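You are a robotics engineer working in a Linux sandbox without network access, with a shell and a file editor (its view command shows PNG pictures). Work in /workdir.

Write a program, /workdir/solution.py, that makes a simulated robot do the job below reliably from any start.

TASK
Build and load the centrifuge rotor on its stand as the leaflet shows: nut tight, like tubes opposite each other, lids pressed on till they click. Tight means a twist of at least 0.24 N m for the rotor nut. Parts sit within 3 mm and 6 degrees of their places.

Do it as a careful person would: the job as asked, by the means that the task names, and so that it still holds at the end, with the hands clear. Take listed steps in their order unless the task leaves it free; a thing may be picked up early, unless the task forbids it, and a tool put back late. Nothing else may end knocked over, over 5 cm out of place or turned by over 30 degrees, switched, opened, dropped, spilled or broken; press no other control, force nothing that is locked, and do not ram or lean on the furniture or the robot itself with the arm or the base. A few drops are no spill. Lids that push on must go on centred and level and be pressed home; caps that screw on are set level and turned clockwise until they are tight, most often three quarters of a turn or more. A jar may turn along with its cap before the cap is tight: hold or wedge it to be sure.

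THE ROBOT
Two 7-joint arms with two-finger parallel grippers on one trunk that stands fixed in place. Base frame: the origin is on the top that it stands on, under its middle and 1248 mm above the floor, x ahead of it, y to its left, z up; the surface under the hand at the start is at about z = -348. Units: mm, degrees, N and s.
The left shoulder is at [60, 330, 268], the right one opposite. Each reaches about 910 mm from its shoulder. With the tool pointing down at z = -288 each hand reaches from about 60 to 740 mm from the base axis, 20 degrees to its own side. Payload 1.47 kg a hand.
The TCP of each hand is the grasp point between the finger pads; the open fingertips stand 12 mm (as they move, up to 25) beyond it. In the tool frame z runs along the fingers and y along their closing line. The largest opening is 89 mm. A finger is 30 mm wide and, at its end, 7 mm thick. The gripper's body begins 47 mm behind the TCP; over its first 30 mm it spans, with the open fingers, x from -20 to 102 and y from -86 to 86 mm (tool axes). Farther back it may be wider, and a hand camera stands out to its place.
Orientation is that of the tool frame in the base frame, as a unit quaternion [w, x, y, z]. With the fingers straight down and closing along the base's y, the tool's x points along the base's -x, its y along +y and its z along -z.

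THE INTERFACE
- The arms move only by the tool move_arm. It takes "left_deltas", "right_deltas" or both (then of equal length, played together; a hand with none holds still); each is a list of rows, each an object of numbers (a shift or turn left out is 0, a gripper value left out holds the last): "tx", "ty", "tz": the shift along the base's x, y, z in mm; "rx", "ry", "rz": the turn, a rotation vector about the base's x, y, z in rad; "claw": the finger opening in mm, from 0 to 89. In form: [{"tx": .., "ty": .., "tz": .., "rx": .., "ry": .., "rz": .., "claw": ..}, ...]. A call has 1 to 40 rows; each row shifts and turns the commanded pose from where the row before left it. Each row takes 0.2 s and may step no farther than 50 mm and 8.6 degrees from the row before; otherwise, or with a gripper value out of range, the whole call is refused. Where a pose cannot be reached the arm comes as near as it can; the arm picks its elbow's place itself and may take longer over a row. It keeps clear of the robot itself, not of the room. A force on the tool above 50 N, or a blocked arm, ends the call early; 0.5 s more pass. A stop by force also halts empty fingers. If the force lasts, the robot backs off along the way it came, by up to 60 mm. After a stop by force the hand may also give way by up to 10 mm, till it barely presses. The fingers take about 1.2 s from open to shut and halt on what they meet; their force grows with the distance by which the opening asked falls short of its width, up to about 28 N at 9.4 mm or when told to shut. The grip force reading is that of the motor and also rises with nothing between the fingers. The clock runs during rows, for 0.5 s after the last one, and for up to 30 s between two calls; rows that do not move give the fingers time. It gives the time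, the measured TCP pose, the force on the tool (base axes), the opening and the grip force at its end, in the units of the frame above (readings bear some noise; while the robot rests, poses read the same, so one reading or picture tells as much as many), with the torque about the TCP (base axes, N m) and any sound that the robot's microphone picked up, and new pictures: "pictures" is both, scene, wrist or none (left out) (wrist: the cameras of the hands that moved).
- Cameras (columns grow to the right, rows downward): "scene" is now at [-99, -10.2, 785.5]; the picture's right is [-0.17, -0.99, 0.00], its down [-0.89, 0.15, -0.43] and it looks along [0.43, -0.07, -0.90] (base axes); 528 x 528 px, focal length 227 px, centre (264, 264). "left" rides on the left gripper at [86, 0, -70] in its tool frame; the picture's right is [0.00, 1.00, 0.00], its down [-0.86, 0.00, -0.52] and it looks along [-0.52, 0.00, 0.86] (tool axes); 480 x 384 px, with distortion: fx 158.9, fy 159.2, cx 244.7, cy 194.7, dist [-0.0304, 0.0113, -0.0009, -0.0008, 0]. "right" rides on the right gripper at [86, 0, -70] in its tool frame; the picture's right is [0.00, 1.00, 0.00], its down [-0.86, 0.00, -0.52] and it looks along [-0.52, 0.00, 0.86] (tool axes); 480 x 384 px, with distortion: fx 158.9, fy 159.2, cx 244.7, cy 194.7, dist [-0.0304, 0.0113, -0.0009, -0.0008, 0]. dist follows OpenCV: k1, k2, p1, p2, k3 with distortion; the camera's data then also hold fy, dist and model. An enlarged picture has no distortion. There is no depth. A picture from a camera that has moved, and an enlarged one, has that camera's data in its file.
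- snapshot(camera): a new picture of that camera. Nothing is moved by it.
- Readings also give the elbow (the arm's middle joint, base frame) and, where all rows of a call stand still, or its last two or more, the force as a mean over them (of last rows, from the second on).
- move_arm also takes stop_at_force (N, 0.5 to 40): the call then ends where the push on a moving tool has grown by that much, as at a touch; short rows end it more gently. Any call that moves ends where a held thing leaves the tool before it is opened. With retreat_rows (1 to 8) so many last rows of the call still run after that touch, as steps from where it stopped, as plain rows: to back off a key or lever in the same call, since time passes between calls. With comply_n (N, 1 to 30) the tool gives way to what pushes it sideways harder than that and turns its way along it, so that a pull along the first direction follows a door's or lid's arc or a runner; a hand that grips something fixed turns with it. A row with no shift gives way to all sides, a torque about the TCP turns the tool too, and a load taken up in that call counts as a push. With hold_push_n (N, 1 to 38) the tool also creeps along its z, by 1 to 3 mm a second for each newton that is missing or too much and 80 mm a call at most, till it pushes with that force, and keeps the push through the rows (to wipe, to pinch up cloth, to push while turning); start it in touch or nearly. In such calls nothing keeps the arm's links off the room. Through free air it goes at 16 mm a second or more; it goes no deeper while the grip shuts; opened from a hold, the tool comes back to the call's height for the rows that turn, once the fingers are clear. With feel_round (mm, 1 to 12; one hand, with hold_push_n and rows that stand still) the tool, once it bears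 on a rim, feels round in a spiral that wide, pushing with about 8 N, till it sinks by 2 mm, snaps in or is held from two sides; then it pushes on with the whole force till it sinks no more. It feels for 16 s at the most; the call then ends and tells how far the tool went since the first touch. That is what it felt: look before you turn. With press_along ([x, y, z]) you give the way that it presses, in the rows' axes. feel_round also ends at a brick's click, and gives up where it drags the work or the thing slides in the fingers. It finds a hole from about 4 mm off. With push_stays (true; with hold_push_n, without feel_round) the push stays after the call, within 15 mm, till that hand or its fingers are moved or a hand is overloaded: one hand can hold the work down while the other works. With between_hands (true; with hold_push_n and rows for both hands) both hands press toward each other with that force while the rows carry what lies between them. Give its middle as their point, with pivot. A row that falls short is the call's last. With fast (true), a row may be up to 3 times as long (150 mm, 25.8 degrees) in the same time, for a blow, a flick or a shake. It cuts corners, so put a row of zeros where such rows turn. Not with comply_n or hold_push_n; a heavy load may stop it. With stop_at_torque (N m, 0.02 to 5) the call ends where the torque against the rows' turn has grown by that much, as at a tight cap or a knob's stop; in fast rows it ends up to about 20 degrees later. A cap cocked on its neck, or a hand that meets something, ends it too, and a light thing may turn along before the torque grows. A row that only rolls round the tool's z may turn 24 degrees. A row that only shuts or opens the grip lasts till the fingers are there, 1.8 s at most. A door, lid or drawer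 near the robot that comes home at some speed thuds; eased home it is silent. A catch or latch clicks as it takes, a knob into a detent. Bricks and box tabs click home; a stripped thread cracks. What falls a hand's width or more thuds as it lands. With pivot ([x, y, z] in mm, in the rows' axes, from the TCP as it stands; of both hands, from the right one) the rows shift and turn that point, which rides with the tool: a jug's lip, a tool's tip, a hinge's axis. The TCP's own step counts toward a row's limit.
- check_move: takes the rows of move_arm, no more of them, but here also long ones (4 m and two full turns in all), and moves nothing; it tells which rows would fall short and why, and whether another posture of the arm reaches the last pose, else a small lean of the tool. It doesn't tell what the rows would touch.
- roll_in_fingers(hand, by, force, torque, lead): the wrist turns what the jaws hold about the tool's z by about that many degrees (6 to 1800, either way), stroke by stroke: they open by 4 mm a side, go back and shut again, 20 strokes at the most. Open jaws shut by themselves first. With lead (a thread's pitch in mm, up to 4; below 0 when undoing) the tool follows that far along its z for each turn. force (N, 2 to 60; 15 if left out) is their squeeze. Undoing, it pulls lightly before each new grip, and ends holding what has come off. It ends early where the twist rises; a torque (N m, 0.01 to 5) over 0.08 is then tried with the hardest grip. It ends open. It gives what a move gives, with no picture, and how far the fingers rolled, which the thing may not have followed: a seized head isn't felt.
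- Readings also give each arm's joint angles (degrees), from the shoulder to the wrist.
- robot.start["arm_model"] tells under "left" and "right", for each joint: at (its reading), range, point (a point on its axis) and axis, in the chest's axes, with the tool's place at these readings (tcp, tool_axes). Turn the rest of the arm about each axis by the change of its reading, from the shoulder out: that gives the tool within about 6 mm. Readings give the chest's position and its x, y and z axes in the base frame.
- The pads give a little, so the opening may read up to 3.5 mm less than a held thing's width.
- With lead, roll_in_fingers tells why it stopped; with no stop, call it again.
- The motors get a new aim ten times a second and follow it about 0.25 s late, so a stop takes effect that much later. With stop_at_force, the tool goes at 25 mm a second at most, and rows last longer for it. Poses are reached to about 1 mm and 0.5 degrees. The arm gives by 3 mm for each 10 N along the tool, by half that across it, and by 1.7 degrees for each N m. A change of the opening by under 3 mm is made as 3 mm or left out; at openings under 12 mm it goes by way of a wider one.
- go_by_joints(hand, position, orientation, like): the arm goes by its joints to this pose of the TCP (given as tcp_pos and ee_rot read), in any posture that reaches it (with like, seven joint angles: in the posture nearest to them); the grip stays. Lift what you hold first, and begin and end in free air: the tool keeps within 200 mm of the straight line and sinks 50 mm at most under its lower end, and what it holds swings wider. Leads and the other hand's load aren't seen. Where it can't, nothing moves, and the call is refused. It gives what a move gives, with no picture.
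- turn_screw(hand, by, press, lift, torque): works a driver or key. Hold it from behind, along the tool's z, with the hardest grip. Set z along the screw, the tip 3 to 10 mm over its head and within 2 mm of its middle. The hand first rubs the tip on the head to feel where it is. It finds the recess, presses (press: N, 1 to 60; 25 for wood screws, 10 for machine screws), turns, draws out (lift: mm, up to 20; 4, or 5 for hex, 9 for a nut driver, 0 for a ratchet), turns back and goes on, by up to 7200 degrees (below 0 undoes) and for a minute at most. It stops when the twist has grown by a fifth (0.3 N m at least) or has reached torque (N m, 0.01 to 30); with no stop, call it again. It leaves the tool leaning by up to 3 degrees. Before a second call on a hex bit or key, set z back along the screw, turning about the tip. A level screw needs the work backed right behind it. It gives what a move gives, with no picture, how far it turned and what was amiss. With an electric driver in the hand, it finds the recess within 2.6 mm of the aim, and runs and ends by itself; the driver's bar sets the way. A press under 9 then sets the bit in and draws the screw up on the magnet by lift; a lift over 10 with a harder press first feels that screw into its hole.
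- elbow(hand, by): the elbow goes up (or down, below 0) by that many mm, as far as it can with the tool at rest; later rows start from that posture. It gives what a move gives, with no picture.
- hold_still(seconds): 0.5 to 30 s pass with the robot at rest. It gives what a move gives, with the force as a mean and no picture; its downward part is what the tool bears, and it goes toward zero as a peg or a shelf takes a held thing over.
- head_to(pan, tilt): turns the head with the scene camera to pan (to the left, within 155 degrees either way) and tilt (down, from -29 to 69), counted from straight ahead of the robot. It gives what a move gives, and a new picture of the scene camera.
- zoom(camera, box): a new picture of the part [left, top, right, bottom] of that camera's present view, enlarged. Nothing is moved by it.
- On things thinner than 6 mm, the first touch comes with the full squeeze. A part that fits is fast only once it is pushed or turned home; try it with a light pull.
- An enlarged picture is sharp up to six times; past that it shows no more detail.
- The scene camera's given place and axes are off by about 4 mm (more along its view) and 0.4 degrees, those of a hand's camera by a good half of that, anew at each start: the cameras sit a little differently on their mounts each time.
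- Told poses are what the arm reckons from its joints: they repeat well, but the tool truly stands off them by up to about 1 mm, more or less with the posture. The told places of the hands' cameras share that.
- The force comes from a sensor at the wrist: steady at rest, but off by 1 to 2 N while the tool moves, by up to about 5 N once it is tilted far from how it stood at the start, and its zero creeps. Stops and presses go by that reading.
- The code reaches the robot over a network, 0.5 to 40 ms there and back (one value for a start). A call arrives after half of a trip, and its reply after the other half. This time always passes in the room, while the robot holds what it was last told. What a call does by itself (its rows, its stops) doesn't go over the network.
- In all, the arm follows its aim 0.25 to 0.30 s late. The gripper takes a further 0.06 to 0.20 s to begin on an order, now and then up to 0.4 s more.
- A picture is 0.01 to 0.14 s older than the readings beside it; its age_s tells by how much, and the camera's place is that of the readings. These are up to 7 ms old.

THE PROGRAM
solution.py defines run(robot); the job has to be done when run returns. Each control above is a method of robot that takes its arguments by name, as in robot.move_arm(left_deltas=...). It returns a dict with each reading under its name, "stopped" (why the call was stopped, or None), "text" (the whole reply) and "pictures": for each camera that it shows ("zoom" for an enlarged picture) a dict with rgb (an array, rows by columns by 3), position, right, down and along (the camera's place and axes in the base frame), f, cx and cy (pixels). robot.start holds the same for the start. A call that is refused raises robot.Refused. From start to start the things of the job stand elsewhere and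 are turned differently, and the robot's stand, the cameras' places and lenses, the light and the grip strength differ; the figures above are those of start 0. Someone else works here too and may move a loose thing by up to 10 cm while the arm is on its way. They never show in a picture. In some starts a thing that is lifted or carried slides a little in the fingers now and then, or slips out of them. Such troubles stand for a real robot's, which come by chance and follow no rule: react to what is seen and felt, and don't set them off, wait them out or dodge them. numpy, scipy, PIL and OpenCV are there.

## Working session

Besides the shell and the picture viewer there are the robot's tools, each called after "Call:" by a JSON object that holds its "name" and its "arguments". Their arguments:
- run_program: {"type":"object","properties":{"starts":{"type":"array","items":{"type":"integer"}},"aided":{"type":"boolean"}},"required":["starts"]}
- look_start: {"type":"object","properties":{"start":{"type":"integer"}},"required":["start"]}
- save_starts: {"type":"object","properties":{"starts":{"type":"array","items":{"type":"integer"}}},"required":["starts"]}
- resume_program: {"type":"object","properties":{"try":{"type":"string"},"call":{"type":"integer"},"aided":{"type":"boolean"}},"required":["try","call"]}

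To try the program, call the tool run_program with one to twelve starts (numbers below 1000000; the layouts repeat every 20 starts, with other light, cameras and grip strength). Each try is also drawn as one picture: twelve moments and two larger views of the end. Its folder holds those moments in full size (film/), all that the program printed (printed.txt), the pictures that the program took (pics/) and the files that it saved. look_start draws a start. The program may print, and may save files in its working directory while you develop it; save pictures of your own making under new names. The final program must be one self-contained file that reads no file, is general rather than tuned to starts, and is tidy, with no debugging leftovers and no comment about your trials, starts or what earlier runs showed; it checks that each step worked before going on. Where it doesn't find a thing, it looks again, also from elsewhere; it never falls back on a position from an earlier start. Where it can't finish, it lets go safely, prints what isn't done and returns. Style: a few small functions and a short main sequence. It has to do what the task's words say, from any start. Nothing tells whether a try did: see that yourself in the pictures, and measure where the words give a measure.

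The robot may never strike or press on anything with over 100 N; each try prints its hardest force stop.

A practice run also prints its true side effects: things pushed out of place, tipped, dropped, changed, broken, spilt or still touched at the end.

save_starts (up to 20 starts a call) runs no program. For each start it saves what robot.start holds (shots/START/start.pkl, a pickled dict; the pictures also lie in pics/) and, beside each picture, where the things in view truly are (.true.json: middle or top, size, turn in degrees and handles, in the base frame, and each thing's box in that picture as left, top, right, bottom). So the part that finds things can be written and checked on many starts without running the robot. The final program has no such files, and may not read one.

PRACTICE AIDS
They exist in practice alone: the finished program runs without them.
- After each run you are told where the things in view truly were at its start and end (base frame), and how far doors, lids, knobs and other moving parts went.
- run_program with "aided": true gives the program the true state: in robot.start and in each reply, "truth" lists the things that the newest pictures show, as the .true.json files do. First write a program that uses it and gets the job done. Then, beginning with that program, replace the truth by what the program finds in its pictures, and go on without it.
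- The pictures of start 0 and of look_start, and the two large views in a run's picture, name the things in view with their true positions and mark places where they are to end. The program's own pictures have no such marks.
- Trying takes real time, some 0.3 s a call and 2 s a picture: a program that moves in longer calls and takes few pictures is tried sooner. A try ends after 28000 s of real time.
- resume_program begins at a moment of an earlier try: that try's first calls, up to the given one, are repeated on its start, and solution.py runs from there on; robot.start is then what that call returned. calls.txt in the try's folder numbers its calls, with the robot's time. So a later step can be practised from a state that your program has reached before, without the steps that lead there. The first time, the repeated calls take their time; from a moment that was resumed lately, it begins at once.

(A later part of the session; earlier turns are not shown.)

```bash
cd /workdir && cat src/a_geometry.py src/b_view.py
```

```text
"""Builds and loads the swing-out centrifuge rotor: yoke, nut, buckets, adapters, tubes, lids.

Lengths are in mm. Poses are 4 x 4 matrices in the base frame. A part's frame has its origin in
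the middle of the part's foot and its z along the part's axis.
"""
from contextlib import suppress
from dataclasses import dataclass
from functools import cache
from itertools import combinations, pairwise, product

import cv2
import numpy as np
from scipy.ndimage import gaussian_filter, gaussian_filter1d, maximum_filter, maximum_filter1d
from scipy.optimize import least_squares
from scipy.sparse.csgraph import dijkstra
from scipy.spatial.transform import Rotation

X, Y, Z = np.eye(3)
inverse = np.linalg.inv


class Setback(Exception):
    """A step did not work out; it may be tried again."""


class Defeat(Exception):
    """The job can't be finished."""


# ---------------------------------------------------------------- poses

def frame(rotation=np.eye(3), position=(0, 0, 0)):
    pose = np.eye(4)
    pose[:3, :3], pose[:3, 3] = rotation, position
    return pose


def shift(x=0, y=0, z=0):
    return frame(position=(x, y, z))


def turn(axis, degrees):
    return frame(Rotation.from_rotvec(np.asarray(axis) * degrees, degrees=True).as_matrix())


def twist(values):
    """The pose made of a shift (three values) and a rotation vector in degrees (three more)."""
    return frame(Rotation.from_rotvec(values[3:], degrees=True).as_matrix(), values[:3])


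def pointing_down(yaw, lean=0):
    """Tool axes with the camera toward `yaw`, leaning about the closing line."""
    return turn(Z, yaw) @ turn(X, 180) @ turn(Y, lean)


def apply(pose, points):
    return np.asarray(points, float) @ pose[:3, :3].T + pose[:3, 3]


def at(pose, position):
    return frame(pose[:3, :3], position)


def angle(a, b):
    return np.degrees(np.arccos(np.clip(a @ b, -1, 1)))


def bearing(direction):
    return np.degrees(np.arctan2(direction[1], direction[0]))


def apart(a, b):
    """Distance between two poses as seen from above."""
    return np.linalg.norm(a[:2, 3] - b[:2, 3])


def aligned(goal, pose, symmetry=0):
    """`goal`, turned about its axis as near to `pose` as the symmetry allows."""
    local = inverse(goal) @ pose
    yaw = np.degrees(np.arctan2(local[1, 0] - local[0, 1], local[0, 0] + local[1, 1]))
    return goal @ turn(Z, round(yaw / symmetry) * symmetry if symmetry else yaw)


# ---------------------------------------------------------------- the parts' shapes

def cylinder(radius, foot, top):
    return np.array([-radius, -radius, foot, radius, radius, top, 1.0])


def block(xs, ys, zs):
    return np.array([min(xs), min(ys), min(zs), max(xs), max(ys), max(zs), 0.0])


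def yoke_solids():
    prongs = [((s * a, s * b), (t * 26.5, t * 35), (0, top))
              for s in (-1, 1) for t in (-1, 1) for a, b, top in ((36, 65.5, 16), (65.5, 77.5, 8), (77.5, 87, 16))]
    return [block((-36, 36), (-36, 36), (0, 16)), cylinder(18, 16, 28),
            *(block(x, y, z) for x, y, z in prongs), *(block(y, x, z) for x, y, z in prongs)]


def finger_solids(opening):
    tip, pad = finger_reach(opening), opening / 2
    fingers = [block((-17, 17), (s * (pad - 1), s * (pad + thick)), (-50, tip - back))
               for s in (-1, 1) for thick, back in ((9, -1), (17, 8), (48, 38))]
    return [*fingers, block((-30, 30), (-55, 55), (-150, -46))]


@dataclass(eq=False)
class Shape:
    """A kind of part: what it looks like and how it is held.

    `rings` are further edges and `paint` circles of the part's colour, each as (radius, height).
    `hold` is the height of the fingertips in a grip and `width` the opening there. `waist` is the
    height at which it is taken when it has fallen over.
    """
    name: str
    height: float
    radius: float
    solids: list
    clear: list = ()
    rings: list = ()
    colour: str = ""
    paint: list = ()
    symmetry: float = 0
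    width: float = 0
    hold: float = 0
    waist: float = 0

    def resting(self, tilt):
        """Its pose on the plane z = 0, tipped toward x by 0, 90 or 180 degrees, with its middle over the origin."""
        return shift(z=self.radius if tilt == 90 else self.height / 2) @ turn(Y, tilt) @ shift(z=-self.height / 2)


STAND = Shape("stand", 128, 85, [cylinder(85, 0, 12.7), cylinder(16, 13, 84), block((-7, 7), (-7, 7), (84, 104)),
                                 cylinder(4, 110, 126.7)],
              rings=[(3, 128)], colour="dark", paint=[(70, 13)], symmetry=90)
YOKE = Shape("yoke", 28, 94, yoke_solids(), colour="dark", paint=[(33, 16), (14, 28)], symmetry=90, width=72, hold=3)
NUT = Shape("nut", 20, 17, [cylinder(17, 4, 20)], rings=[(4.2, 20)], colour="red", paint=[(14, 20), (17, 12)],
            width=34, hold=4, waist=21)
BUCKET = Shape("bucket", 88, 24, [cylinder(24, 3, 88), *(block((-4, 4), (24 * s, 36 * s), (64, 72)) for s in (-1, 1))],
               rings=[(20.7, 87.5)], colour="dark", paint=[(18, 87.7)], symmetry=180, width=48, hold=74.5, waist=32)
SLIM_ADAPTER = Shape("slim adapter", 96, 20, [cylinder(20, 0, 96)], rings=[(10.2, 96), (8.7, 94.5)], colour="blue",
                     paint=[(17, 96), (20, 70), (20, 20)], width=40, hold=86.5, waist=68)
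WIDE_ADAPTER = Shape("wide adapter", 96, 20, [cylinder(20, 0, 96)], rings=[(16.2, 96), (14.7, 94.5)], colour="yellow",
                     paint=[(18, 96), (20, 70), (20, 20)], width=40, hold=86.5, waist=68)
SLIM_TUBE = Shape("slim tube", 119, 11, [cylinder(11, 108.5, 117.7)], clear=[cylinder(8, 55, 108)], rings=[(10, 119)],
                  colour="blue", paint=[(9, 119), (3, 119), (11, 113)], width=22, hold=103, waist=113)
WIDE_TUBE = Shape("wide tube", 115, 17, [cylinder(17, 104.3, 113.7)], clear=[cylinder(14, 0.8, 104)], rings=[(16, 115)],
                  colour="yellow", paint=[(15, 115), (6, 115), (17, 109)], width=34, hold=99, waist=109)
LID = Shape("lid", 53, 27, [cylinder(27, 0, 8.8)], clear=[cylinder(25.5, 8.8, 50)], rings=[(22.4, 8.8), (23, 53)],
            colour="teal", paint=[(27, 5)], width=51, hold=28, waist=36)
KIT = {YOKE: 1, NUT: 1, BUCKET: 4, SLIM_ADAPTER: 2, WIDE_ADAPTER: 2, SLIM_TUBE: 2, WIDE_TUBE: 2, LID: 4}
LIKELY = 0.25
RACK_FLOOR = 5


@dataclass(eq=False)
class Part:
    """A shape at a pose, and how well a picture bore it out."""
    shape: Shape
    pose: np.ndarray
    rating: float = 0

    def middle(self):
        return apply(self.pose, self.shape.height / 2 * Z)

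    def tilt(self):
        """0 if it stands upright, 90 if it lies on its side and 180 if it stands on its head."""
        return 90 * round(angle(self.pose[:3, 2], Z) / 90)

    def posts(self):
        """Upright cylinders (x, y, radius, top) that cover the part."""
        found, slant = [], np.hypot(*self.pose[:2, 2])
        for solid in (*self.shape.solids, *self.shape.clear):
            middle, half = (solid[3:5] + solid[:2]) / 2, (solid[3:5] - solid[:2]) / 2
            radius = half[0] if solid[6] else np.hypot(*half)
            for height in np.linspace(solid[5], solid[2], 5):
                x, y, z = apply(self.pose, [*middle, height])
                found.append((x, y, radius, z + radius * slant))
        return found[::5] if self.pose[2, 2] > 0.99 else found


def line(start, end, spacing=3):
    start, end = np.array(start, float), np.array(end, float)
    count = int(np.linalg.norm(end - start) / spacing) + 1
    points = start + (np.arange(count)[:, None] + 0.5) / count * (end - start)
    return np.hstack([points, np.tile((end - start) / np.linalg.norm(end - start), (count, 1))])


def ring(radius, height):
    a = np.linspace(0, 2 * np.pi, int(np.clip(2.5 * radius, 20, 100)), endpoint=False)
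    return np.column_stack([radius * np.cos(a), radius * np.sin(a), height + 0 * a, -np.sin(a), np.cos(a), 0 * a])


@cache
def creases(shape):
    """Points (and directions) along the edges that don't depend on where the shape is seen from."""
    found = [ring(*r) for r in shape.rings]
    for solid in (*shape.solids, *shape.clear):
        if solid[6]:
            found += [ring(solid[3], solid[2]), ring(solid[3], solid[5])]
        else:
            corners = list(product(*solid[:6].reshape(2, 3).T))
            found += [line(corners[i], corners[i | bit], 4) for i in range(8) for bit in (1, 2, 4) if not i & bit]
    return np.vstack(found)


def outline(shape, eye):
    """The edges of a shape that can be seen from `eye`, in the shape's frame."""
    found = [creases(shape)]
    for solid in (*shape.solids, *shape.clear):
        radius = solid[3]
        if solid[6] and np.hypot(*eye[:2]) > radius:
            for a in np.radians(bearing(eye)) + np.arccos(radius / np.hypot(*eye[:2])) * np.array([-1, 1]):
                x, y = radius * np.cos(a), radius * np.sin(a)
                found.append(line((x, y, solid[2]), (x, y, solid[5])))
    edges = np.vstack(found)
    return edges[~hidden(edges[:, :3], eye, shape.solids)]


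def paint_facing(shape, eye):
    points = np.vstack([ring(*circle)[:, :3] for circle in shape.paint])
    return points[~hidden(points, eye, shape.solids)]


def stencils(shape, pose, cell):
    """Top views of a shape: its edges (cosine and sine of twice their bearing) and its opaque body."""
    edges = outline(shape, apply(inverse(pose), 1e4 * Z))
    grain = (edges[:, 3:] @ pose[:2, :3].T @ [1, 1j]) ** 2
    reach = int((shape.height / 2 + 28) / cell)
    pixels = (apply(pose, edges[:, :3])[:, :2] / cell + reach + 0.5).astype(np.int32)
    found = np.zeros((3, 2 * reach + 1, 2 * reach + 1), np.float32)
    for stencil, weights in zip(found, (grain.real, grain.imag)):
        np.add.at(stencil, tuple(pixels.T[::-1]), weights / np.abs(grain).sum())
    foot, top = shape.solids[0][[2, 5]]
    cv2.fillConvexPoly(found[2], cv2.convexHull(pixels[np.abs(edges[:, 2] - (foot + top) / 2) < (top - foot + 1) / 2]), 1)
    return found[0], found[1], gaussian_filter(found[2], 2)


def hidden(points, eye, solids):
    """Which points have one of the solids between them and the eye."""
    if not len(solids):
        return np.zeros(len(points), bool)
    solids, way = np.array(solids)[:, None], eye - points
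    way = way / np.linalg.norm(way, axis=1, keepdims=True) + 1e-9
    a, b = (solids[..., :3] - points) / way, (solids[..., 3:6] - points) / way
    enter, leave = np.minimum(a, b).max(2).clip(0), np.maximum(a, b).min(2)
    flat = (way[:, :2] ** 2).sum(1)
    nearest = -(points[:, :2] * way[:, :2]).sum(1) / flat
    half = np.sqrt((nearest ** 2 - ((points[:, :2] ** 2).sum(1) - solids[..., 3] ** 2) / flat).clip(0))
    half = np.where(solids[..., 6], half, np.inf)
    return (np.minimum(leave, nearest + half) - np.maximum(enter, nearest - half) > 1).any(0)


# ---------------------------------------------------------------- pictures

def camera_pose(picture):
    return frame(np.column_stack([picture[name] for name in ("right", "down", "along")]), picture["position"])


def zoom_box(camera, lens, size, point, radius):
    """The part of a camera's view that shows what lies within `radius` of the point."""
    (f, cx, cy), (x, y, z) = lens, apply(inverse(camera), point)
    half = np.array(size) / size[1] * np.clip(f * radius / z, size[1] / 12, size[1] / 2)
    middle = np.clip([cx + f * x / z, cy + f * y / z], half, size - half)
    return [*(middle - half).tolist(), *(middle + half).tolist()]


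def sample(image, pixels):
    pixels = pixels.astype(np.float32)
    return cv2.remap(image, pixels[..., 0], pixels[..., 1], cv2.INTER_LINEAR, borderMode=cv2.BORDER_REPLICATE)


def ramp(value, none, full):
    return ((value - none) / (full - none)).clip(0, 1)


def colour_maps(tone):
    """How far each pixel has each of the parts' colours, taking the picture's bright half as white."""
    light = tone.mean(2)
    r, g, b = np.moveaxis(tone - np.median(tone[light > np.median(light)], axis=0), 2, 0)
    grey = ramp(np.abs(b - g), 0.3, 0.2) * ramp(np.abs(r - g), 0.35, 0.25)
    return {"red": ramp(r - g, 0.25, 0.45) * ramp(g - b, 0.45, 0.3), "blue": ramp(b - g, 0.22, 0.36),
            "yellow": ramp(g - b, 0.35, 0.55), "teal": ramp(g - r - np.abs(b - g), 0.04, 0.16),
            "dark": ramp(g, -0.35, -0.7) * grey, "shade": ramp(g, 0.1, -0.7) * grey}


class View:
    """An undistorted picture, its camera, and the solids known to stand in the line of sight."""

    def __init__(self, picture, correction=np.eye(4)):
        self.told = camera_pose(picture)
        self.pose = self.told @ correction
        self.f, self.centre = picture["f"], np.array([picture["cx"], picture["cy"]]) - 0.5
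        self.size = np.array(picture["rgb"].shape[1::-1])
        self.tone = cv2.GaussianBlur(picture["rgb"].astype(np.float32), (0, 0), 0.8)
        steps = np.linalg.norm(self.tone[:, 2:] - self.tone[:, :-2], axis=2) / 2
        self.noise = max(0.45, 1.3 * np.median(steps))
        self.colours, self.blockers = colour_maps(np.log(self.tone + 12)), []

    def project(self, points):
        local = apply(inverse(self.pose), points)
        return self.centre + self.f * local[..., :2] / local[..., 2:].clip(1)

    def within(self, pixels):
        return ((pixels > 3) & (pixels < self.size - 4)).all(-1)

    def shows(self, points):
        seen = self.within(self.project(points))
        for pose, solids in self.blockers:
            back = inverse(pose)
            seen &= ~hidden(apply(back, points), apply(back, self.pose[:3, 3]), solids)
        return seen

    def edges(self, shape, pose):
        """The visible edge points of a shape at a pose, their pixels and the edges' normals there."""
        eye = apply(inverse(pose), self.pose[:3, 3])
        edges = outline(shape, eye)
        edges = edges[self.shows(apply(pose, edges[:, :3]))]
        points = apply(pose, edges[:, :3])
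        pixels = self.project(points)
        along = self.project(apply(pose, edges[:, :3] + 0.1 * edges[:, 3:])) - pixels
        return points, pixels, along[:, ::-1] * [1, -1] / (np.linalg.norm(along, axis=1, keepdims=True) + 1e-9)

    def contrast(self, pixels, normals, reach):
        """Edge strength at each pixel offset from -reach to reach along the normals."""
        lines = pixels[:, None] + np.arange(-reach - 1, reach + 2)[:, None] * normals[:, None]
        along = (normals[:, ::-1] * [1, -1])[:, None]
        tone = sum(sample(self.tone, lines + k * along) for k in (-2, 0, 2)) / 3
        return np.linalg.norm(tone[:, 2:] - tone[:, :-2], axis=2) / 2

    def ridges(self, pixels, normals, reach):
        """As `contrast`, but from 0 to 1 and only where the strength peaks."""
        strength = self.contrast(pixels, normals, reach + 3)
        peak = (strength[:, 3:-3] - (strength[:, :-6] + strength[:, 6:]) / 4 - 0.5 * self.noise).clip(0)
        return peak / (peak + 1.5 * self.noise) * (strength[:, 3:-3] / maximum_filter1d(strength + 1e-9, 3)[:, 3:-3]) ** 2

    def offsets(self, pixels, normals):
        """How far along the normals the nearest real edges lie, and how much to trust each."""
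        strength = self.contrast(pixels, normals, 3)
        before, here, after = strength[:, :-2], strength[:, 1:-1], strength[:, 2:]
        trust = ((here >= before) & (here > after)) * (1 - 1.5 * self.noise / (here + 1e-9)).clip(0)
        fine = np.arange(-2, 3) + (after - before) / (4 * here - 2 * before - 2 * after).clip(1e-9)
        best = np.arange(len(pixels)), (trust / (1 + fine ** 2)).argmax(1)
        return fine[best].clip(-3, 3), trust[best]

    def support(self, shape, pose):
        """The share of a shape's visible edges that the picture bears out, and their number."""
        _, pixels, normals = self.edges(shape, pose)
        if len(pixels) < 12:
            return 0, 0
        offsets, trust = self.offsets(pixels, normals)
        return (trust * np.exp(-offsets ** 2 / 2)).mean(), len(pixels)

    def fit(self, shape, pose, spread, pivot=None):
        """Moves a shape onto its edges in the picture.

        `spread` bounds the search: three shifts and three turns, in the axes of the frame `pivot`.
        """
        pivot = shift(*pose[:3, 3]) if pivot is None else pivot
        spread, moved = np.array(spread, float), np.zeros(6)

        def placed(values):
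            return pivot @ twist(values * spread) @ inverse(pivot) @ pose

        for scale in (1, 0.3, 0, 0, 0):
            now = placed(moved)
            points, pixels, normals = self.edges(shape, now)
            if len(points) < 12:
                break
            nudged = [apply(placed(moved + 0.01 * unit) @ inverse(now), points) for unit in np.eye(6)]
            rates = np.array([((self.project(p) - pixels) * normals).sum(1) / 0.01 for p in nudged])
            if scale:
                moved += scale * self.search(pixels, normals, scale * rates)
            else:
                offsets, trust = self.offsets(pixels, normals)
                weighted = rates * trust / (1 + (offsets / 0.7) ** 2)
                moved += np.linalg.solve(weighted @ rates.T + 4 * np.eye(6), weighted @ offsets - 4 * moved)
        return placed(moved)

    def search(self, pixels, normals, rates):
        """The mix of motions (each from -1 to 1) that brings the most points onto edges."""
        reach = int(min(np.linalg.norm(rates, axis=0).max() * 1.3, 90)) + 3
        ridges, rows = self.ridges(pixels, normals, reach), np.arange(len(pixels))
        random = np.random.default_rng(0)
        best, width = np.zeros((1, 6)), 1
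        for slack in (1 + reach // 14, 1 + reach // 28, 1, 0):
            eased = gaussian_filter1d(maximum_filter1d(ridges, 2 * slack + 1), 0.5 + slack / 2)
            tries = np.vstack([best, best[np.arange(1500) % len(best)] + random.uniform(-width, width, (1500, 6))])
            tries *= np.abs(rates).max(1) > 1e-6
            scores = eased[rows, (tries @ rates + reach + 0.5).astype(int).clip(0, 2 * reach)].mean(1)
            best, width = tries[np.argsort(0.02 * (tries ** 2).sum(1) - scores)[:20]], width * 0.3
        return best[0]

    def best_turn(self, shape, pose):
        """The pose, turned about its axis to where the edges fit best."""
        def evidence(turned):
            share, count = self.support(shape, turned)
            return (share - 0.15) * count
        return max((pose @ turn(Z, a) for a in np.arange(0, shape.symmetry, 2.5)), key=evidence)

    def painted(self, shape, pose):
        """The share of a shape's paint that has its colour in the picture; less if much is out of sight."""
        points = apply(pose, paint_facing(shape, apply(inverse(pose), self.pose[:3, 3])))
        if not len(points):
            return 0.7
        seen = self.shows(points)
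        shares = sample(self.colours[shape.colour], self.project(points)[None])[0]
        return (shares * seen).sum() / max(seen.sum(), 0.8 * len(points))

    def ground(self, z, cell):
        """A square grid of points at that z, in the middle of the view, and its spacing."""
        depth = (z - self.pose[2, 3]) / self.pose[2, 2]
        cell = max(cell, depth * self.size[0] / self.f / 500)
        grid = cell * np.mgrid[-200:200, -200:200].T + apply(self.pose, depth * Z)[:2]
        return np.dstack([grid, np.full(grid.shape[:2], z)]), cell

    def spots(self, shape, foot, tilt=0):
        """Places where the colours suggest that the shape stands on that z, best first."""
        (radius, height), rest = shape.paint[0], shift(z=foot) @ shape.resting(tilt)
        ground, cell = self.ground(apply(rest, height * Z)[2], radius / 8)
        pixels = self.project(ground)
        colour = sample(self.colours[shape.colour], pixels) * self.within(pixels)
        distance = np.hypot(*np.mgrid[-20:21, -20:21])
        inner, outer = (np.abs(distance - r / cell) < 0.8 for r in (radius, 1.4 * radius + 4))
        match = cv2.filter2D(colour, -1, inner / inner.sum() - outer / outer.sum())
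        peaks = (match > (0.1 if shape is LID else 0.35)) & (match == maximum_filter(match, 9))
        order = np.argsort(-match[peaks] * self.shows(ground[peaks]))[:KIT.get(shape, 1) + 3]
        return [Part(shape, shift(*place[:2]) @ rest, rating)
                for place, rating in zip(ground[peaks][order], match[peaks][order])]

    def lying_spots(self, shape, bench):
        """Places and headings where edges and colours suggest that the shape lies on its side."""
        ground, cell = self.ground(bench + shape.radius, 1.6)
        pixels = self.project(ground)
        seen = self.shows(ground.reshape(-1, 3)).reshape(ground.shape[:2])
        down, across = np.gradient(sample(self.tone, pixels), axis=(0, 1))
        grain = ((down - 1j * across) ** 2).sum(2)
        grain = seen * grain / (np.abs(grain) + 12 * self.noise ** 2)
        grain = gaussian_filter(grain, 1) - gaussian_filter(grain, 4)
        colour = sample(self.colours["shade" if shape is BUCKET else shape.colour], pixels)
        colour = np.where(seen, colour, np.median(colour[seen])) + 0.04 * (np.indices(seen.shape).sum(0) % 2)
        rests, matches = [turn(Z, yaw) @ shape.resting(90) for yaw in range(0, 360, 10)], []
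        for cosine, sine, body in (stencils(shape, rest, cell) for rest in rests):
            patch = cv2.matchTemplate(np.pad(colour, len(body) // 2, "edge").astype(np.float32), body, cv2.TM_CCOEFF_NORMED)
            matches.append(patch * (0.3 + cv2.filter2D(grain.real, -1, cosine) + cv2.filter2D(grain.imag, -1, sine)))
        matches = np.array(matches)
        match = matches.max(0)
        peaks = seen & (match == maximum_filter(match, 11))
        order = np.argsort(-match[peaks])[:6]
        return [Part(shape, shift(*place[:2], bench) @ rests[best], rating)
                for place, best, rating in zip(ground[peaks][order], matches.argmax(0)[peaks][order], match[peaks][order])]

    def rated(self, shape, pose):
        return Part(shape, pose, self.support(shape, pose)[0] * self.painted(shape, pose))

    def settle(self, shape, pose):
        """The best fit of a resting shape near a pose, whichever way it is turned about its axis."""
        if shape is YOKE:
            fits = [self.fit(shape, pose @ turn(Z, a), (7, 7, 1, 0, 0, 10)) for a in range(0, 90, 15)]
            return self.rated(shape, max(fits, key=lambda fit: self.support(shape, fit)))
        lying = Part(shape, pose).tilt() == 90
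        pivot = at(turn(Z, bearing(pose[:3, 2])), Part(shape, pose).middle()) if lying else None
        part = self.rated(shape, self.fit(shape, pose, (7, 7, 1, 0, 1.5, 9) if lying else (6, 6, 1, 0, 0, 0), pivot))
        if shape.symmetry and part.rating > 0.6 * LIKELY:
            return self.rated(shape, self.fit(shape, self.best_turn(shape, part.pose), (1, 1, 1, 0, 0, 2), pivot))
        return part

    def covers(self, part, other):
        """Whether `other` appears where the picture is already explained by `part`."""
        eye, back = self.pose[:3, 3], inverse(part.pose)
        beyond = eye + 3 * (apply(other.pose, other.shape.paint[0][1] * Z) - eye)
        return (part.shape.colour == other.shape.colour
                and hidden(apply(back, [beyond]), apply(back, eye), part.shape.solids)[0])

    def refutes(self, part, others):
        """Whether the picture has a clear view of the part's place and shows no such part there."""
        eye, paint = self.pose[:3, 3], apply(part.pose, ring(*part.shape.paint[0])[:, :3])
        way = eye - part.middle()
        if not self.shows(paint).all() or part.shape is LID and angle(way / np.linalg.norm(way), Z) < 25:
            return False
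        for other in others:
            back = inverse(other.pose)
            if other is not part and hidden(apply(back, paint), apply(back, eye), other.shape.solids).any():
                return False
        return self.rated(part.shape, self.fit(part.shape, part.pose, (5, 5, 1, 0, 0, 4))).rating < 0.6 * LIKELY
```

```bash
cd /workdir && cat src/d_arm.py
```

```text
# ---------------------------------------------------------------- the arms

OPEN = 89
CLEAR_HEIGHT = 138
TRAVEL_HEIGHT = 310
JOINT_WEIGHTS = np.array([1, 1, 1, 1, 0.7, 1, 0.4])


def finger_reach(opening):
    """How far the fingertips stand beyond the TCP; the fingers swing on links."""
    return np.sqrt(57 ** 2 - (opening / 2 - 7) ** 2) - 32


def hand_spheres(tools, opening):
    """Centres and radii of spheres that cover the hand, for one or more tool poses; the fingertips' are smallest."""
    tip, pad = finger_reach(opening), opening / 2
    half = [(x, pad + 3.5, tip - 4.5, 4.5) for x in (-11, 0, 11)]
    half += [(x, pad + 7, tip - z, 9) for x in (-7, 7) for z in (17, 29, 41)]
    half += [(0, pad + 22, tip - 56, 13), (0, pad + 34, tip - 70, 13), (0, 20, -100, 35)]
    half += [(x, y, -62, 15) for x in (-16, 16) for y in (12, 38)]
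    middle = [(90, 0, -82, 22), (55, 0, -105, 14), (-40, 0, -92, 22), (-40, 0, -114, 22)]
    wrist = [(0, 0, -z, 42) for z in (150, 190, 230, 265)]
    spheres = np.array(half + [(x, -y, z, r) for x, y, z, r in half] + middle + wrist)
    return spheres[:, :3] @ np.swapaxes(tools[..., :3, :3], -1, -2) + tools[..., None, :3, 3], spheres[:, 3]


@dataclass
class Room:
    """The bench, the shelf beside it and the robot's own columns."""
    bench: float
    edge: float
    free_side: int
    shelf_top: float
    columns: list

    @property
    def outward(self):
        return 90 - 90 * self.free_side

    def depth(self, pose):
        """How far in front of the shelf's edge a pose is."""
        return self.free_side * (pose[..., 0, 3] - self.edge)

    def gaps(self, centres, radii, posts=()):
        """Clearance of sphere sets from the shelf and from upright posts (x, y, radius, top)."""
        def from_corner(beside, above):
            return np.hypot(beside.clip(0), above.clip(0)) + np.maximum(beside, above).clip(max=0)
        x, y, z = np.moveaxis(centres, -1, 0)
        found = [from_corner(self.free_side * (x - self.edge), z - self.shelf_top)]
        found += [from_corner(np.hypot(x - px, y - py) - r, z - top) for px, py, r, top in posts]
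        return (np.array(found) - radii).min(-1)


class Chain:
    """Kinematics of one arm, for many postures (rows of joint angles in radians) at once."""

    def __init__(self, start, side):
        model = start["arm_model"][side]
        chest = frame(np.array(start["chest axes"]).T, start["chest position"])
        self.zero, self.limits = np.radians(model["at"]), np.radians(model["range"]).T
        self.points = apply(chest, model["point"])
        axes = np.array(model["axis"]) @ chest[:3, :3].T
        self.axes = axes / np.linalg.norm(axes, axis=1, keepdims=True)
        self.tool = chest @ frame(np.array(model["tool_axes"]).T, model["tcp"])

    def forward(self, joints):
        """Tool poses, and a point and a direction for each joint's axis."""
        pose = np.tile(np.eye(4), (len(joints), 1, 1))
        points, axes = [], []
        for point, axis, change in zip(self.points, self.axes, (joints - self.zero).T):
            points.append(pose[:, :3, :3] @ point + pose[:, :3, 3])
            axes.append(pose[:, :3, :3] @ axis)
            cross, change = np.cross(np.eye(3), axis), change[:, None, None]
            pose[:, :3, :3] @= np.eye(3) + np.sin(change) * cross + (1 - np.cos(change)) * (cross @ cross)
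            pose[:, :3, 3] = points[-1] - pose[:, :3, :3] @ point
        return pose @ self.tool, np.stack(points, 1), np.stack(axes, 1)

    def solve(self, poses, joints):
        """Postures near `joints` for the poses, and which of them reach."""
        joints = np.array(joints, float)
        poses = np.broadcast_to(poses, (len(joints), 4, 4))
        todo = np.arange(len(joints))
        for _ in range(30):
            tool, points, axes = self.forward(joints[todo])
            off = Rotation.from_matrix(poses[todo, :3, :3] @ tool[:, :3, :3].transpose(0, 2, 1))
            miss = np.hstack([poses[todo, :3, 3] - tool[:, :3, 3], 300 * off.as_rotvec()])
            rates = np.concatenate([np.cross(axes, tool[:, None, :3, 3] - points), 300 * axes], 2)
            square = rates.transpose(0, 2, 1) @ rates + 100 * np.eye(6)
            step = (rates @ np.linalg.solve(square, miss[..., None]))[..., 0]
            step /= np.maximum(1, np.abs(step).max(1, keepdims=True) / 0.4)
            joints[todo] = np.clip(joints[todo] + step, self.limits[0] + 0.1, self.limits[1] - 0.1)
            todo = todo[np.abs(miss).max(1) > 1]
            if not len(todo):
                break
        return joints, ~np.isin(np.arange(len(joints)), todo)

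    def seeds(self, pose):
        """Elbow-up postures toward the pose, with the forearm rolled by various amounts."""
        first, last = self.axes[0, 2], self.forward(np.zeros((1, 7)))[2][0, 6, 2]
        way = pose[:2, 3] - self.points[0, :2]
        heading = np.arctan2(way[1], way[0])
        roll = np.radians([0, 80, -80, 155, -155])
        seeds = np.tile(np.radians([0., 35, 0, 125, 0, 20, 0]), (len(roll), 1))
        seeds[:, 0], seeds[:, 4] = heading * np.sign(first), roll
        yaw = np.arctan2(pose[1, 0], pose[0, 0])
        seeds[:, 6] = (np.sign(last) * (yaw - heading) - roll + np.pi) % (2 * np.pi) - np.pi
        return seeds

    def forearm_spheres(self, joints):
        _, points, axes = self.forward(joints)
        wrist, across = points[:, 5], axes[:, 5]
        back = axes[:, 4] * np.sign(((points[:, 3] - wrist) * axes[:, 4]).sum(1))[:, None]
        return np.stack([wrist + a * across + b * back for a, b in FOREARM[:, :2]], 1), FOREARM[:, 2]

    def strain(self, joints):
        """How awkward postures are: near the joints' ends, stretched out or far from the arm's plane."""
        room = np.minimum(joints - self.limits[0], self.limits[1] - joints)
        stretched = (np.radians(50) - joints[:, 3]).clip(0)
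        return (60 * (0.35 - room).clip(0) ** 2).sum(1) + 60 * stretched ** 2 + joints[:, 2::2] ** 2 @ [1, 0.25, 0.1]


FOREARM = np.array([(-30, 0, 50), (30, 0, 50), (-25, 60, 48), (25, 60, 48), (0, 130, 55), (0, 200, 55)], float)


class Arm:
    def __init__(self, robot, side):
        self.robot, self.side, self.chain = robot, side, Chain(robot.start, side)
        self.sign = 1 if side == "left" else -1
        self.room = self.stand = self.held = self.source = None
        self.clicked = False
        self.note(robot.start)
        picture = robot.start["pictures"][side]
        self.mount = inverse(self.pose) @ camera_pose(picture)
        self.lens, self.size = (picture["f"], picture["cx"], picture["cy"]), picture["rgb"].shape[1::-1]
        self.correction = np.eye(4)

    def note(self, reply):
        """Takes in the readings of a reply."""
        w, x, y, z = reply[self.side + "_ee_rot"]
        self.pose = frame(Rotation.from_quat([x, y, z, w]).as_matrix(), reply[self.side + "_tcp_pos"])
        self.joints = np.radians(reply[self.side + "_joint angles"])
        self.opening = reply[self.side + "_width"]
        self.clicked |= "snap" in reply.get("text", "")
        if self.held and ("left the tool" in reply["text"] or self.opening < self.held.shape.width / 2):
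            name, self.held = self.held.shape.name, None
            raise Setback(f"the {name} slipped out of the fingers")
        return reply

    def rows(self, rows, **options):
        return self.note(self.robot.move_arm(**{self.side + "_deltas": rows}, **options))

    def move(self, pose, step=35, **options):
        """Goes straight to the pose. Returns why it stopped short, or None."""
        way = pose[:3, 3] - self.pose[:3, 3]
        spin = Rotation.from_matrix(pose[:3, :3] @ self.pose[:3, :3].T).as_rotvec()
        count = int(max(np.linalg.norm(way) / step, np.linalg.norm(spin) / 0.12)) + 1
        row = dict(zip(("tx", "ty", "tz", "rx", "ry", "rz"), (np.r_[way, spin] / count).tolist()))
        for done in range(0, count, 40):
            if stopped := self.rows([row] * min(40, count - done), **options)["stopped"]:
                return stopped

    def glide(self, pose, **options):
        """Goes straight to the pose through what should be free air."""
        for _ in range(2):
            stopped = self.move(pose, **options)
            if stopped:
                raise Setback(f"the {self.side} hand was stopped: {stopped}")
            if np.linalg.norm(self.pose[:3, 3] - pose[:3, 3]) < 3:
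                return
        raise Setback(f"the {self.side} hand doesn't reach {pose[:3, 3].round()}")

    def lower(self, pose, force=6):
        """Goes gently toward the pose till something bears. Returns how far above the pose that is."""
        self.move(pose, step=5, stop_at_force=force)
        return self.pose[2, 3] - pose[2, 3]

    def claw(self, opening):
        self.rows([{"claw": float(min(opening, OPEN))}, {}])

    def look(self, point, radius):
        """An enlarged picture of what lies within `radius` of the point."""
        box = zoom_box(self.pose @ self.mount, self.lens, self.size, point, radius)
        view = View(self.robot.zoom(camera=self.side, box=box)["pictures"]["zoom"], self.correction)
        view.blockers = [(self.pose, finger_solids(self.opening))]
        return view

    def clearance(self, joints, posts=()):
        """Room between the hand or forearm and the shelf or the posts, for each posture."""
        posts = [*self.room.columns, *posts]
        return np.minimum(self.room.gaps(*hand_spheres(self.chain.forward(joints)[0], OPEN), posts).min(0),
                          self.room.gaps(*self.chain.forearm_spheres(joints), posts).min(0) - 8)

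    def postures(self, poses, posts=()):
        """For each pose, several postures and their costs."""
        seeds = np.array([[self.joints, *self.chain.seeds(pose)] for pose in poses])
        joints, reached = self.chain.solve(np.repeat(poses, seeds.shape[1], 0), seeds.reshape(-1, 7))
        gap = self.clearance(joints, posts)
        cost = self.chain.strain(joints) + ((30 - gap).clip(0) / 8) ** 2
        cost += 0.1 * ((joints - self.joints) ** 2).sum(1)
        return joints.reshape(seeds.shape), np.where(reached & (gap > 0), cost, np.inf).reshape(seeds.shape[:2])

    def reach_costs(self, poses, posts=()):
        return self.postures(poses.reshape(-1, 4, 4), posts)[1].min(1).reshape(poses.shape[:-2])

    def effort(self, starts, ends):
        """Costs of joint moves, which must keep the tool high, about upright and clear of the shelf."""
        joints = (starts + np.linspace(0, 1, 16)[:, None, None] * (ends - starts)).reshape(-1, 7)
        tools, gaps = self.chain.forward(joints)[0].reshape(16, -1, 4, 4), self.clearance(joints).reshape(16, -1)
        upright = tools[..., 2, 2] < (tools[[0, -1], :, 2, 2].max(0) + 0.1).clip(-0.75)
        high = tools[..., 2, 3] > self.room.bench + TRAVEL_HEIGHT - 18
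        risk = np.where(upright & high, ((35 - gaps).clip(0) / 10) ** 2, np.inf)
        risk[:, gaps.min(0) < np.minimum(gaps[0], gaps[-1]).clip(max=15) - 2] = np.inf
        return (0.2 + np.abs((ends - starts) * JOINT_WEIGHTS).max(1)) * (1 + risk.mean(0))

    def route(self, goal):
        """Postures that lead to the posture `goal`, if need be by way of the free air over the bench."""
        stops = np.array([self.joints, goal])
        if self.effort(stops[:1], stops[1:])[0] > 1.3 * (0.2 + np.abs((goal - self.joints) * JOINT_WEIGHTS).max()):
            random = np.random.default_rng(0)
            mixes = self.joints + random.uniform(0, 1, (36, 7)) * (goal - self.joints)
            poses = np.array([at(pointing_down(bearing(pose[:3, 1]) + 90), pose[:3, 3]) for pose in self.chain.forward(mixes)[0]])
            poses[:, 0, 3] += self.room.free_side * (random.uniform(120, 320, 36) - self.room.depth(poses)).clip(0)
            poses[:, 2, 3] = self.room.bench + TRAVEL_HEIGHT + random.uniform(0, 110, 36)
            stops = np.vstack([stops, self.chain.solve(poses, mixes)[0]])
        costs = np.zeros((len(stops), len(stops)))
        i, j = np.triu_indices(len(stops), 1)
        costs[i, j] = self.effort(stops[i], stops[j])
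        totals, following = dijkstra(costs, directed=False, indices=1, return_predecessors=True)
        found, here = [], 0
        while here != 1 and np.isfinite(totals[0]):
            start, end = stops[here], stops[here := following[here]]
            found += list(np.linspace(start, end, int(np.abs((end - start) * JOINT_WEIGHTS).max() / 0.6) + 2)[1:])
        return found

    def ascent(self, pose, joints):
        """Postures from a pose up to travel height, bearing away from the shelf once above the loose parts."""
        (x, y, z), room = pose[:3, 3], self.room
        hanging = z - (pose @ self.held.pose)[2, 3] if self.held else 0
        clear = max(z, room.bench + CLEAR_HEIGHT + max(hanging, 25))
        top = x + room.free_side * max(180 - room.depth(pose), 0), y, max(z, room.bench + TRAVEL_HEIGHT)
        found = [joints]
        for start, end in pairwise(np.array([(x, y, z), (x, y, clear), top])):
            for place in np.linspace(start, end, int(np.linalg.norm(end - start) / 80 + 0.95) + 1)[1:]:
                found.append(self.chain.solve(at(pose, place), found[-1:])[0][0])
        return found

    def follow(self, postures, splits=3):
        """Goes through the postures by the joints, in shorter legs where a leg is refused."""
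        for joints in postures:
            pose = self.chain.forward(joints[None])[0][0]
            x, y, z, w = Rotation.from_matrix(pose[:3, :3]).as_quat().tolist()
            try:
                reply = self.robot.go_by_joints(hand=self.side, position=pose[:3, 3].tolist(),
                                                orientation=[w, x, y, z], like=np.degrees(joints).tolist())
            except self.robot.Refused:
                if not splits:
                    raise
                self.follow([(self.joints + joints) / 2, joints], splits - 1)
                continue
            if self.note(reply)["stopped"]:
                raise Setback(f"the {self.side} arm was stopped on its way: {reply['stopped']}")

    def travel(self, pose, lift=0, posts=()):
        """Goes over everything to `lift` above the pose, in a posture that can go on down to it."""
        end = shift(z=lift) @ pose
        (options,), (costs,) = self.postures([pose], posts)
        for goal in options[np.argsort(costs)][:np.isfinite(costs).sum()]:
            try:
                self.follow(self.ascent(self.pose, self.joints)[1:])
                descent = self.ascent(end, self.chain.solve(end, [goal])[0][0])[::-1]
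                route = self.route(descent[0])
                if route:
                    self.follow(route + descent[1:])
                    return self.glide(end)
            except self.robot.Refused:
                continue
        raise Setback(f"the {self.side} arm finds no way to {pose[:3, 3].round()}")

    def easiest(self, poses, dislike=0):
        return poses[np.argmin(self.reach_costs(np.array(poses)) + dislike)]

    def inspect(self, point, radius, distance, turns, lean=0, beside=(0, 0)):
        """A picture of the point from that far, with the camera at one of the `turns` from the open side."""
        poses = [pointing_down(self.room.outward + yaw, lean) for yaw in turns]
        poses = [at(pose, point - apply(pose @ self.mount, (*beside, distance))) for pose in poses]
        self.travel(self.easiest(poses, 0.2 * np.arange(len(poses))))
        if self.opening < OPEN - 5:
            self.claw(OPEN)
        return self.look(point, radius)

    def release(self, shape):
        """Lets go and draws the fingers back along themselves till they are clear of the part."""
        self.held = None
        self.claw(shape.width + 14)
        self.glide(self.pose @ shift(z=-45), step=15)

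    def park(self):
        """Waits high up at its own side of the bench."""
        place = (self.room.edge + 250 * self.room.free_side, 500 * self.sign, self.room.bench + 380)
        if np.linalg.norm(self.pose[:3, 3] - place) > 20:
            self.travel(self.easiest([at(pointing_down(yaw), place) for yaw in range(0, 360, 45)]))
```

```bash
cd /workdir && cat src/e_bench.py
```

```text
# ---------------------------------------------------------------- finding things

SHELF_RISE = 348
LEAFLET = [block((-100, depth), (-225, 225), (0, top)) for depth, top in ((127, 10), (87, 70), (47, 130))]
STAND_VIEWS = ((0, 0, 190), (-85, 0, 210), (85, 0, 210), (40, -18, 200), (-40, 18, 230))


def stand_guesses(view, levels):
    guesses = [spot for level in levels for spot in view.spots(STAND, level)]
    return sorted(guesses, key=lambda spot: -spot.rating)


def find_stand(robot):
    """The stand as the head camera sees it, and the picture in which it was found."""
    pan, tilt = robot.start["head pan, tilt"]
    for aside in (0, 25, -25):
        reply = robot.head_to(pan=pan + aside, tilt=tilt) if aside else robot.start
        picture = reply["pictures"]["scene"]
        scene, tried = View(picture), []
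        for guess in stand_guesses(scene, range(-500, 150, 50)):
            pixel = scene.project(guess.middle())
            if len(tried) < 6 and all(np.linalg.norm(pixel - other) > 20 for other in tried):
                tried.append(pixel)
                box = zoom_box(scene.pose, (scene.f, *scene.centre), scene.size, guess.middle(), 190)
                view = View(robot.zoom(camera="scene", box=box)["pictures"]["zoom"])
                for closer in stand_guesses(view, range(-500, 150, 25))[:3]:
                    pivot = at(view.pose, closer.pose[:3, 3])
                    pose = view.fit(STAND, closer.pose, (10, 10, 90, 0, 0, 0), pivot)
                    stand = view.rated(STAND, view.fit(STAND, pose, (3, 3, 25, 0, 0, 0), pivot))
                    if stand.rating > 0.4:
                        return stand.pose, scene
    raise Defeat("the stand is not to be seen")


def find_room(scene, stand):
    """Finds the shelf's edge: the step from shade to light on the way from the stand to the shelf."""
    x, y, bench = stand[:3, 3]
    free_side = 1 if bench < -SHELF_RISE / 2 else -1
    xs, ys = x - free_side * np.arange(100, 480, 2), y + np.arange(-300, 300, 4)
    strip = np.dstack([*np.meshgrid(xs, ys), np.full((len(ys), len(xs)), bench + SHELF_RISE)])
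    light = np.log(sample(scene.tone, scene.project(strip)).mean(2) + 12)
    edge = xs[1 + (light[:, 2:] - light[:, :-2]).clip(-0.06, 0.06).mean(0).argmax()]
    columns = [(60, 330, 55, 330), (60, -330, 55, 330), (0, 0, 45, 900)]
    return Room(bench, edge, free_side, bench + SHELF_RISE + 3, columns)


def refind(arm, shape, pose):
    """Looks from well above for a big part that may have been moved a little."""
    view = arm.inspect(pose[:3, 3] + 50 * Z, 200, 330, (0, 45, -45, 90, -90, 180))
    spots = [spot for spot in view.spots(shape, pose[2, 3]) if apart(spot.pose, pose) < 150]
    seen = [view.settle(shape, view.fit(shape, spot.pose, (15, 15, 25, 0, 0, 0)) if shape is STAND else spot.pose)
            for spot in spots]
    if not any(part.rating > LIKELY for part in seen):
        raise Setback(f"the {shape.name} is not where it was")
    return aligned(max(seen, key=lambda part: part.rating).pose, pose, shape.symmetry)


def calibrate(arm, stand):
    """Finds the stand as this arm reckons, and how the hand camera really sits, from several sides."""
    stand, views = refind(arm, STAND, stand), []
    for yaw, lean, distance in STAND_VIEWS:
        with suppress(Setback):
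            views.append(arm.inspect(stand[:3, 3] + 80 * Z, 65, distance, yaw + np.array([0, 20, -20, 180]), lean))
    places = [view.fit(STAND, stand, (9, 9, 9, 0, 0, 0)) for view in views]
    yaw = max(range(-45, 45, 3), key=lambda a: sum(v.support(STAND, p @ turn(Z, a))[0] for v, p in zip(views, places)))
    matches = []
    for view, place in zip(views, places):
        pose = view.fit(STAND, place @ turn(Z, yaw), (3, 3, 3, 0.4, 0.4, 3))
        points, pixels, normals = view.edges(STAND, pose)
        offsets, trust = view.offsets(pixels, normals)
        if view.support(STAND, pose)[0] > LIKELY:
            matches.append((view, apply(inverse(pose), points), pixels + offsets[:, None] * normals, normals, trust))
    if len(matches) < 3:
        raise Setback(f"the {arm.side} hand camera doesn't see the stand well")

    def solution(values):
        return twist(values[:6]), shift(*values[6:9]) @ stand @ turn(Z, yaw + values[9])

    def misfit(values):
        correction, pose = solution(values)
        errors = [values / (3, 3, 3, 0.3, 0.3, 0.3, 9, 9, 9, 5)]
        for view, points, pixels, normals, trust in matches:
            view.pose = view.told @ correction
            errors.append(trust * ((view.project(apply(pose, points)) - pixels) * normals).sum(1))
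        return np.concatenate(errors)

    rough = least_squares(misfit, np.zeros(10), loss="soft_l1").x
    arm.correction, arm.stand = solution(least_squares(misfit, rough, loss="cauchy").x)


def examine(arm, part, blockers):
    """Looks at a part from both ends, to tell its top from its foot. Returns it if it is really there."""
    shape, views = part.shape, []
    for end in (0, 180):
        turns = bearing(part.pose[:3, 2]) + end - arm.room.outward + np.array([0, 20, -20, 45, -45])
        with suppress(Setback):
            views.append(arm.inspect(part.middle(), shape.height / 2 + 45, 270, turns))
            views[-1].blockers += blockers
    ends = [part.pose] + [part.pose @ shift(z=shape.height) @ turn(Y, 180)] * (shape is not YOKE)
    trials = [[other.settle(shape, view.settle(shape, end).pose) for other in views] for view in views for end in ends]
    best = max(trials, key=lambda fits: sum(fit.rating for fit in fits), default=[])
    return max((fit for fit in best if fit.rating > LIKELY), key=lambda fit: fit.rating, default=None)


class Workplace:
    """The two arms and what they have seen on the bench."""

    def __init__(self, robot):
        self.arms = [Arm(robot, side) for side in ("left", "right")]
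        self.loose, self.built, self.rack, self.tried, self.sites = [], [], [], [], []
        self.stand, self.scene = find_stand(robot)
        self.room, self.active = find_room(self.scene, self.stand), self.arms[0]
        for arm in self.arms:
            arm.room = self.room

    def take_bearings(self):
        """Calibrates the arms till both agree on where the stand is."""
        for _ in range(6):
            unsure = [arm for arm in self.arms if arm.stand is None or apart(arm.stand, self.stand) > 6]
            if not unsure:
                return
            with suppress(Setback):
                calibrate(self.use(unsure[0]), self.stand)
                self.stand = unsure[0].stand
                vars(self.room).update(vars(find_room(self.scene, self.stand)))
        raise Defeat("the hand cameras don't see the stand well")

    def refind_rotor(self, arm):
        marker = self.built[0] if self.built else Step(STAND)
        pose = arm.stand @ marker.seat
        moved = at(seen := refind(arm, marker.shape, pose), [*seen[:2, 3], pose[2, 3]]) @ inverse(pose)
        for owner in (self, *self.arms):
            owner.stand = moved @ owner.stand

    def use(self, arm):
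        for other in self.arms:
            if other is not arm:
                other.park()
        self.active = arm
        return arm

    def missing(self, shape):
        """How many parts of the shape are not on the rotor yet."""
        return KIT[shape] - sum(step.shape is shape for step in self.built)

    def known(self, shape):
        """The likeliest loose parts of the shape."""
        parts = sorted((part for part in self.loose if part.shape is shape), key=lambda part: -part.rating)
        return parts[:self.missing(shape)]

    def near(self, part, reach=30):
        return [other for other in self.loose if np.linalg.norm(other.middle() - part.middle()) < reach]

    def forget(self, parts):
        self.loose = [part for part in self.loose if part not in parts]

    def standing_spots(self, view, shape, tilt=0):
        spots = view.spots(shape, self.room.bench + RACK_FLOOR * (shape is SLIM_TUBE), tilt)
        return [spot for spot in spots if apart(spot.pose, self.stand) > 95 and self.room.depth(spot.pose) > 10]

    def weed(self, view):
        view.blockers += self.rotor_blockers()
        self.forget([part for part in self.loose if view.refutes(part, self.loose)])

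    def observe(self, view):
        """Brings the list of loose parts up to date with a picture."""
        self.weed(view)
        spots = [spot for shape in KIT if self.missing(shape) for spot in self.standing_spots(view, shape)]
        kept = [part for part in self.loose if part.tilt()]
        for part in sorted((view.settle(spot.shape, spot.pose) for spot in spots), key=lambda part: -part.rating):
            if part.rating > LIKELY and not any(view.covers(other, part) for other in kept):
                kept.append(part)
                if all(rival.rating < part.rating for rival in self.near(part)):
                    self.forget(self.near(part))
                    self.loose.append(part)
        tubes = [part.pose[:2, 3] for part in self.known(SLIM_TUBE) if not part.tilt()]
        if len(tubes) == 2:
            along_rack = tubes[0] + np.linspace(-0.6, 1.6, 12)[:, None] * (tubes[1] - tubes[0])
            self.rack = [(x, y, 28, self.room.bench + 60) for x, y in along_rack]

    def site(self, depth, side):
        """The point on the bench that lies that far from the shelf's edge and to the left of the stand."""
        return np.array([self.room.edge + self.room.free_side * depth, self.stand[1, 3] + side, self.room.bench])

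    def scan(self, site):
        """A wide picture of the bench round a point, taken with the nearer hand."""
        arm = self.use(self.arms[int(site[1] < self.stand[1, 3])])
        return arm.inspect(site + 50 * Z, 230, 350, arm.sign * np.array([0, 45, -45, 90, -90, 180]), 15, (0, -75))

    def survey(self):
        for sign, depth, side in product((-1, 1), (460, 230), (170, 440)):
            with suppress(Setback):
                self.observe(self.scan(self.site(depth, sign * side)))
        self.sites = [self.stand[:3, 3], *(part.pose[:3, 3] for shape in KIT for part in self.known(shape))]

    def suspects(self, view, shape):
        """What may be a part of the shape that isn't known yet, standing or fallen, likeliest first."""
        self.weed(view)
        view.blockers += [(part.pose, part.shape.solids) for kind in KIT for part in self.known(kind)]
        view.blockers.append((at(turn(Z, self.room.outward), self.site(0, 0)), LEAFLET))
        spots = self.standing_spots(view, shape)
        if shape is not YOKE:
            spots += self.standing_spots(view, shape, 180) + view.lying_spots(shape, self.room.bench)
        found = [view.settle(shape, spot.pose) for spot in spots]
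        return sorted((part for part in found if part.rating > 0.4 * LIKELY), key=lambda part: -part.rating)

    def search(self, shape):
        """Looks farther and farther round the hand's place till no part of the shape is unaccounted for."""
        here = np.array([*self.active.pose[:2, 3], self.room.bench])
        sites = [self.site(*where) for where in product((130, 300, 470), (-540, -330, -120, 120, 330, 540))]
        for site in [here, *sorted(sites, key=lambda site: np.linalg.norm(site - here))]:
            if len(self.known(shape)) == self.missing(shape):
                break
            with suppress(Setback):
                for suspect in self.suspects(self.scan(site), shape)[:2]:
                    if len(self.known(shape)) < self.missing(shape):
                        if part := examine(self.active, suspect, self.rotor_blockers()):
                            self.forget(self.near(part))
                            self.loose.append(part)
        if not self.known(shape):
            raise Defeat(f"no {shape.name} is to be seen")

    def rotor_blockers(self, but=None):
        return [(self.stand @ step.seat, step.shape.solids) for step in self.built if step is not but]

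    def furnishings(self):
        """Posts where the rack and the leaning leaflet may be."""
        return self.rack + [(*self.site(slab[3] - 22, side)[:2], 22, self.room.bench + slab[5] + 40)
                            for slab in LEAFLET for side in range(-240, 241, 30)]

    def obstacles(self, but=None):
        """Posts that cover the rotor and the loose parts, but for one."""
        parts = [Part(STAND, self.stand), *(Part(step.shape, self.stand @ step.seat) for step in self.built)]
        parts += [part for shape in KIT for part in self.known(shape) if part is not but]
        return [post for part in parts for post in part.posts()]

    def free_spots(self, near):
        """Roomy places on the bench, between those where parts stood, and how much each is disliked."""
        spots = np.array([0.43 * (a + b) + 0.14 * self.sites[0] for a, b in combinations(self.sites, 2)])
        spots[:, 2] = self.room.bench
        room = self.room.gaps(spots[:, None], 0, self.obstacles() + self.furnishings() + self.room.columns).min(0)
        dislike = ((120 - room).clip(0) / 20) ** 2 + np.linalg.norm(spots - near[:3, 3], axis=1) / 150
        best = np.argsort(dislike)[:16]
        return spots[best], dislike[best]
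```

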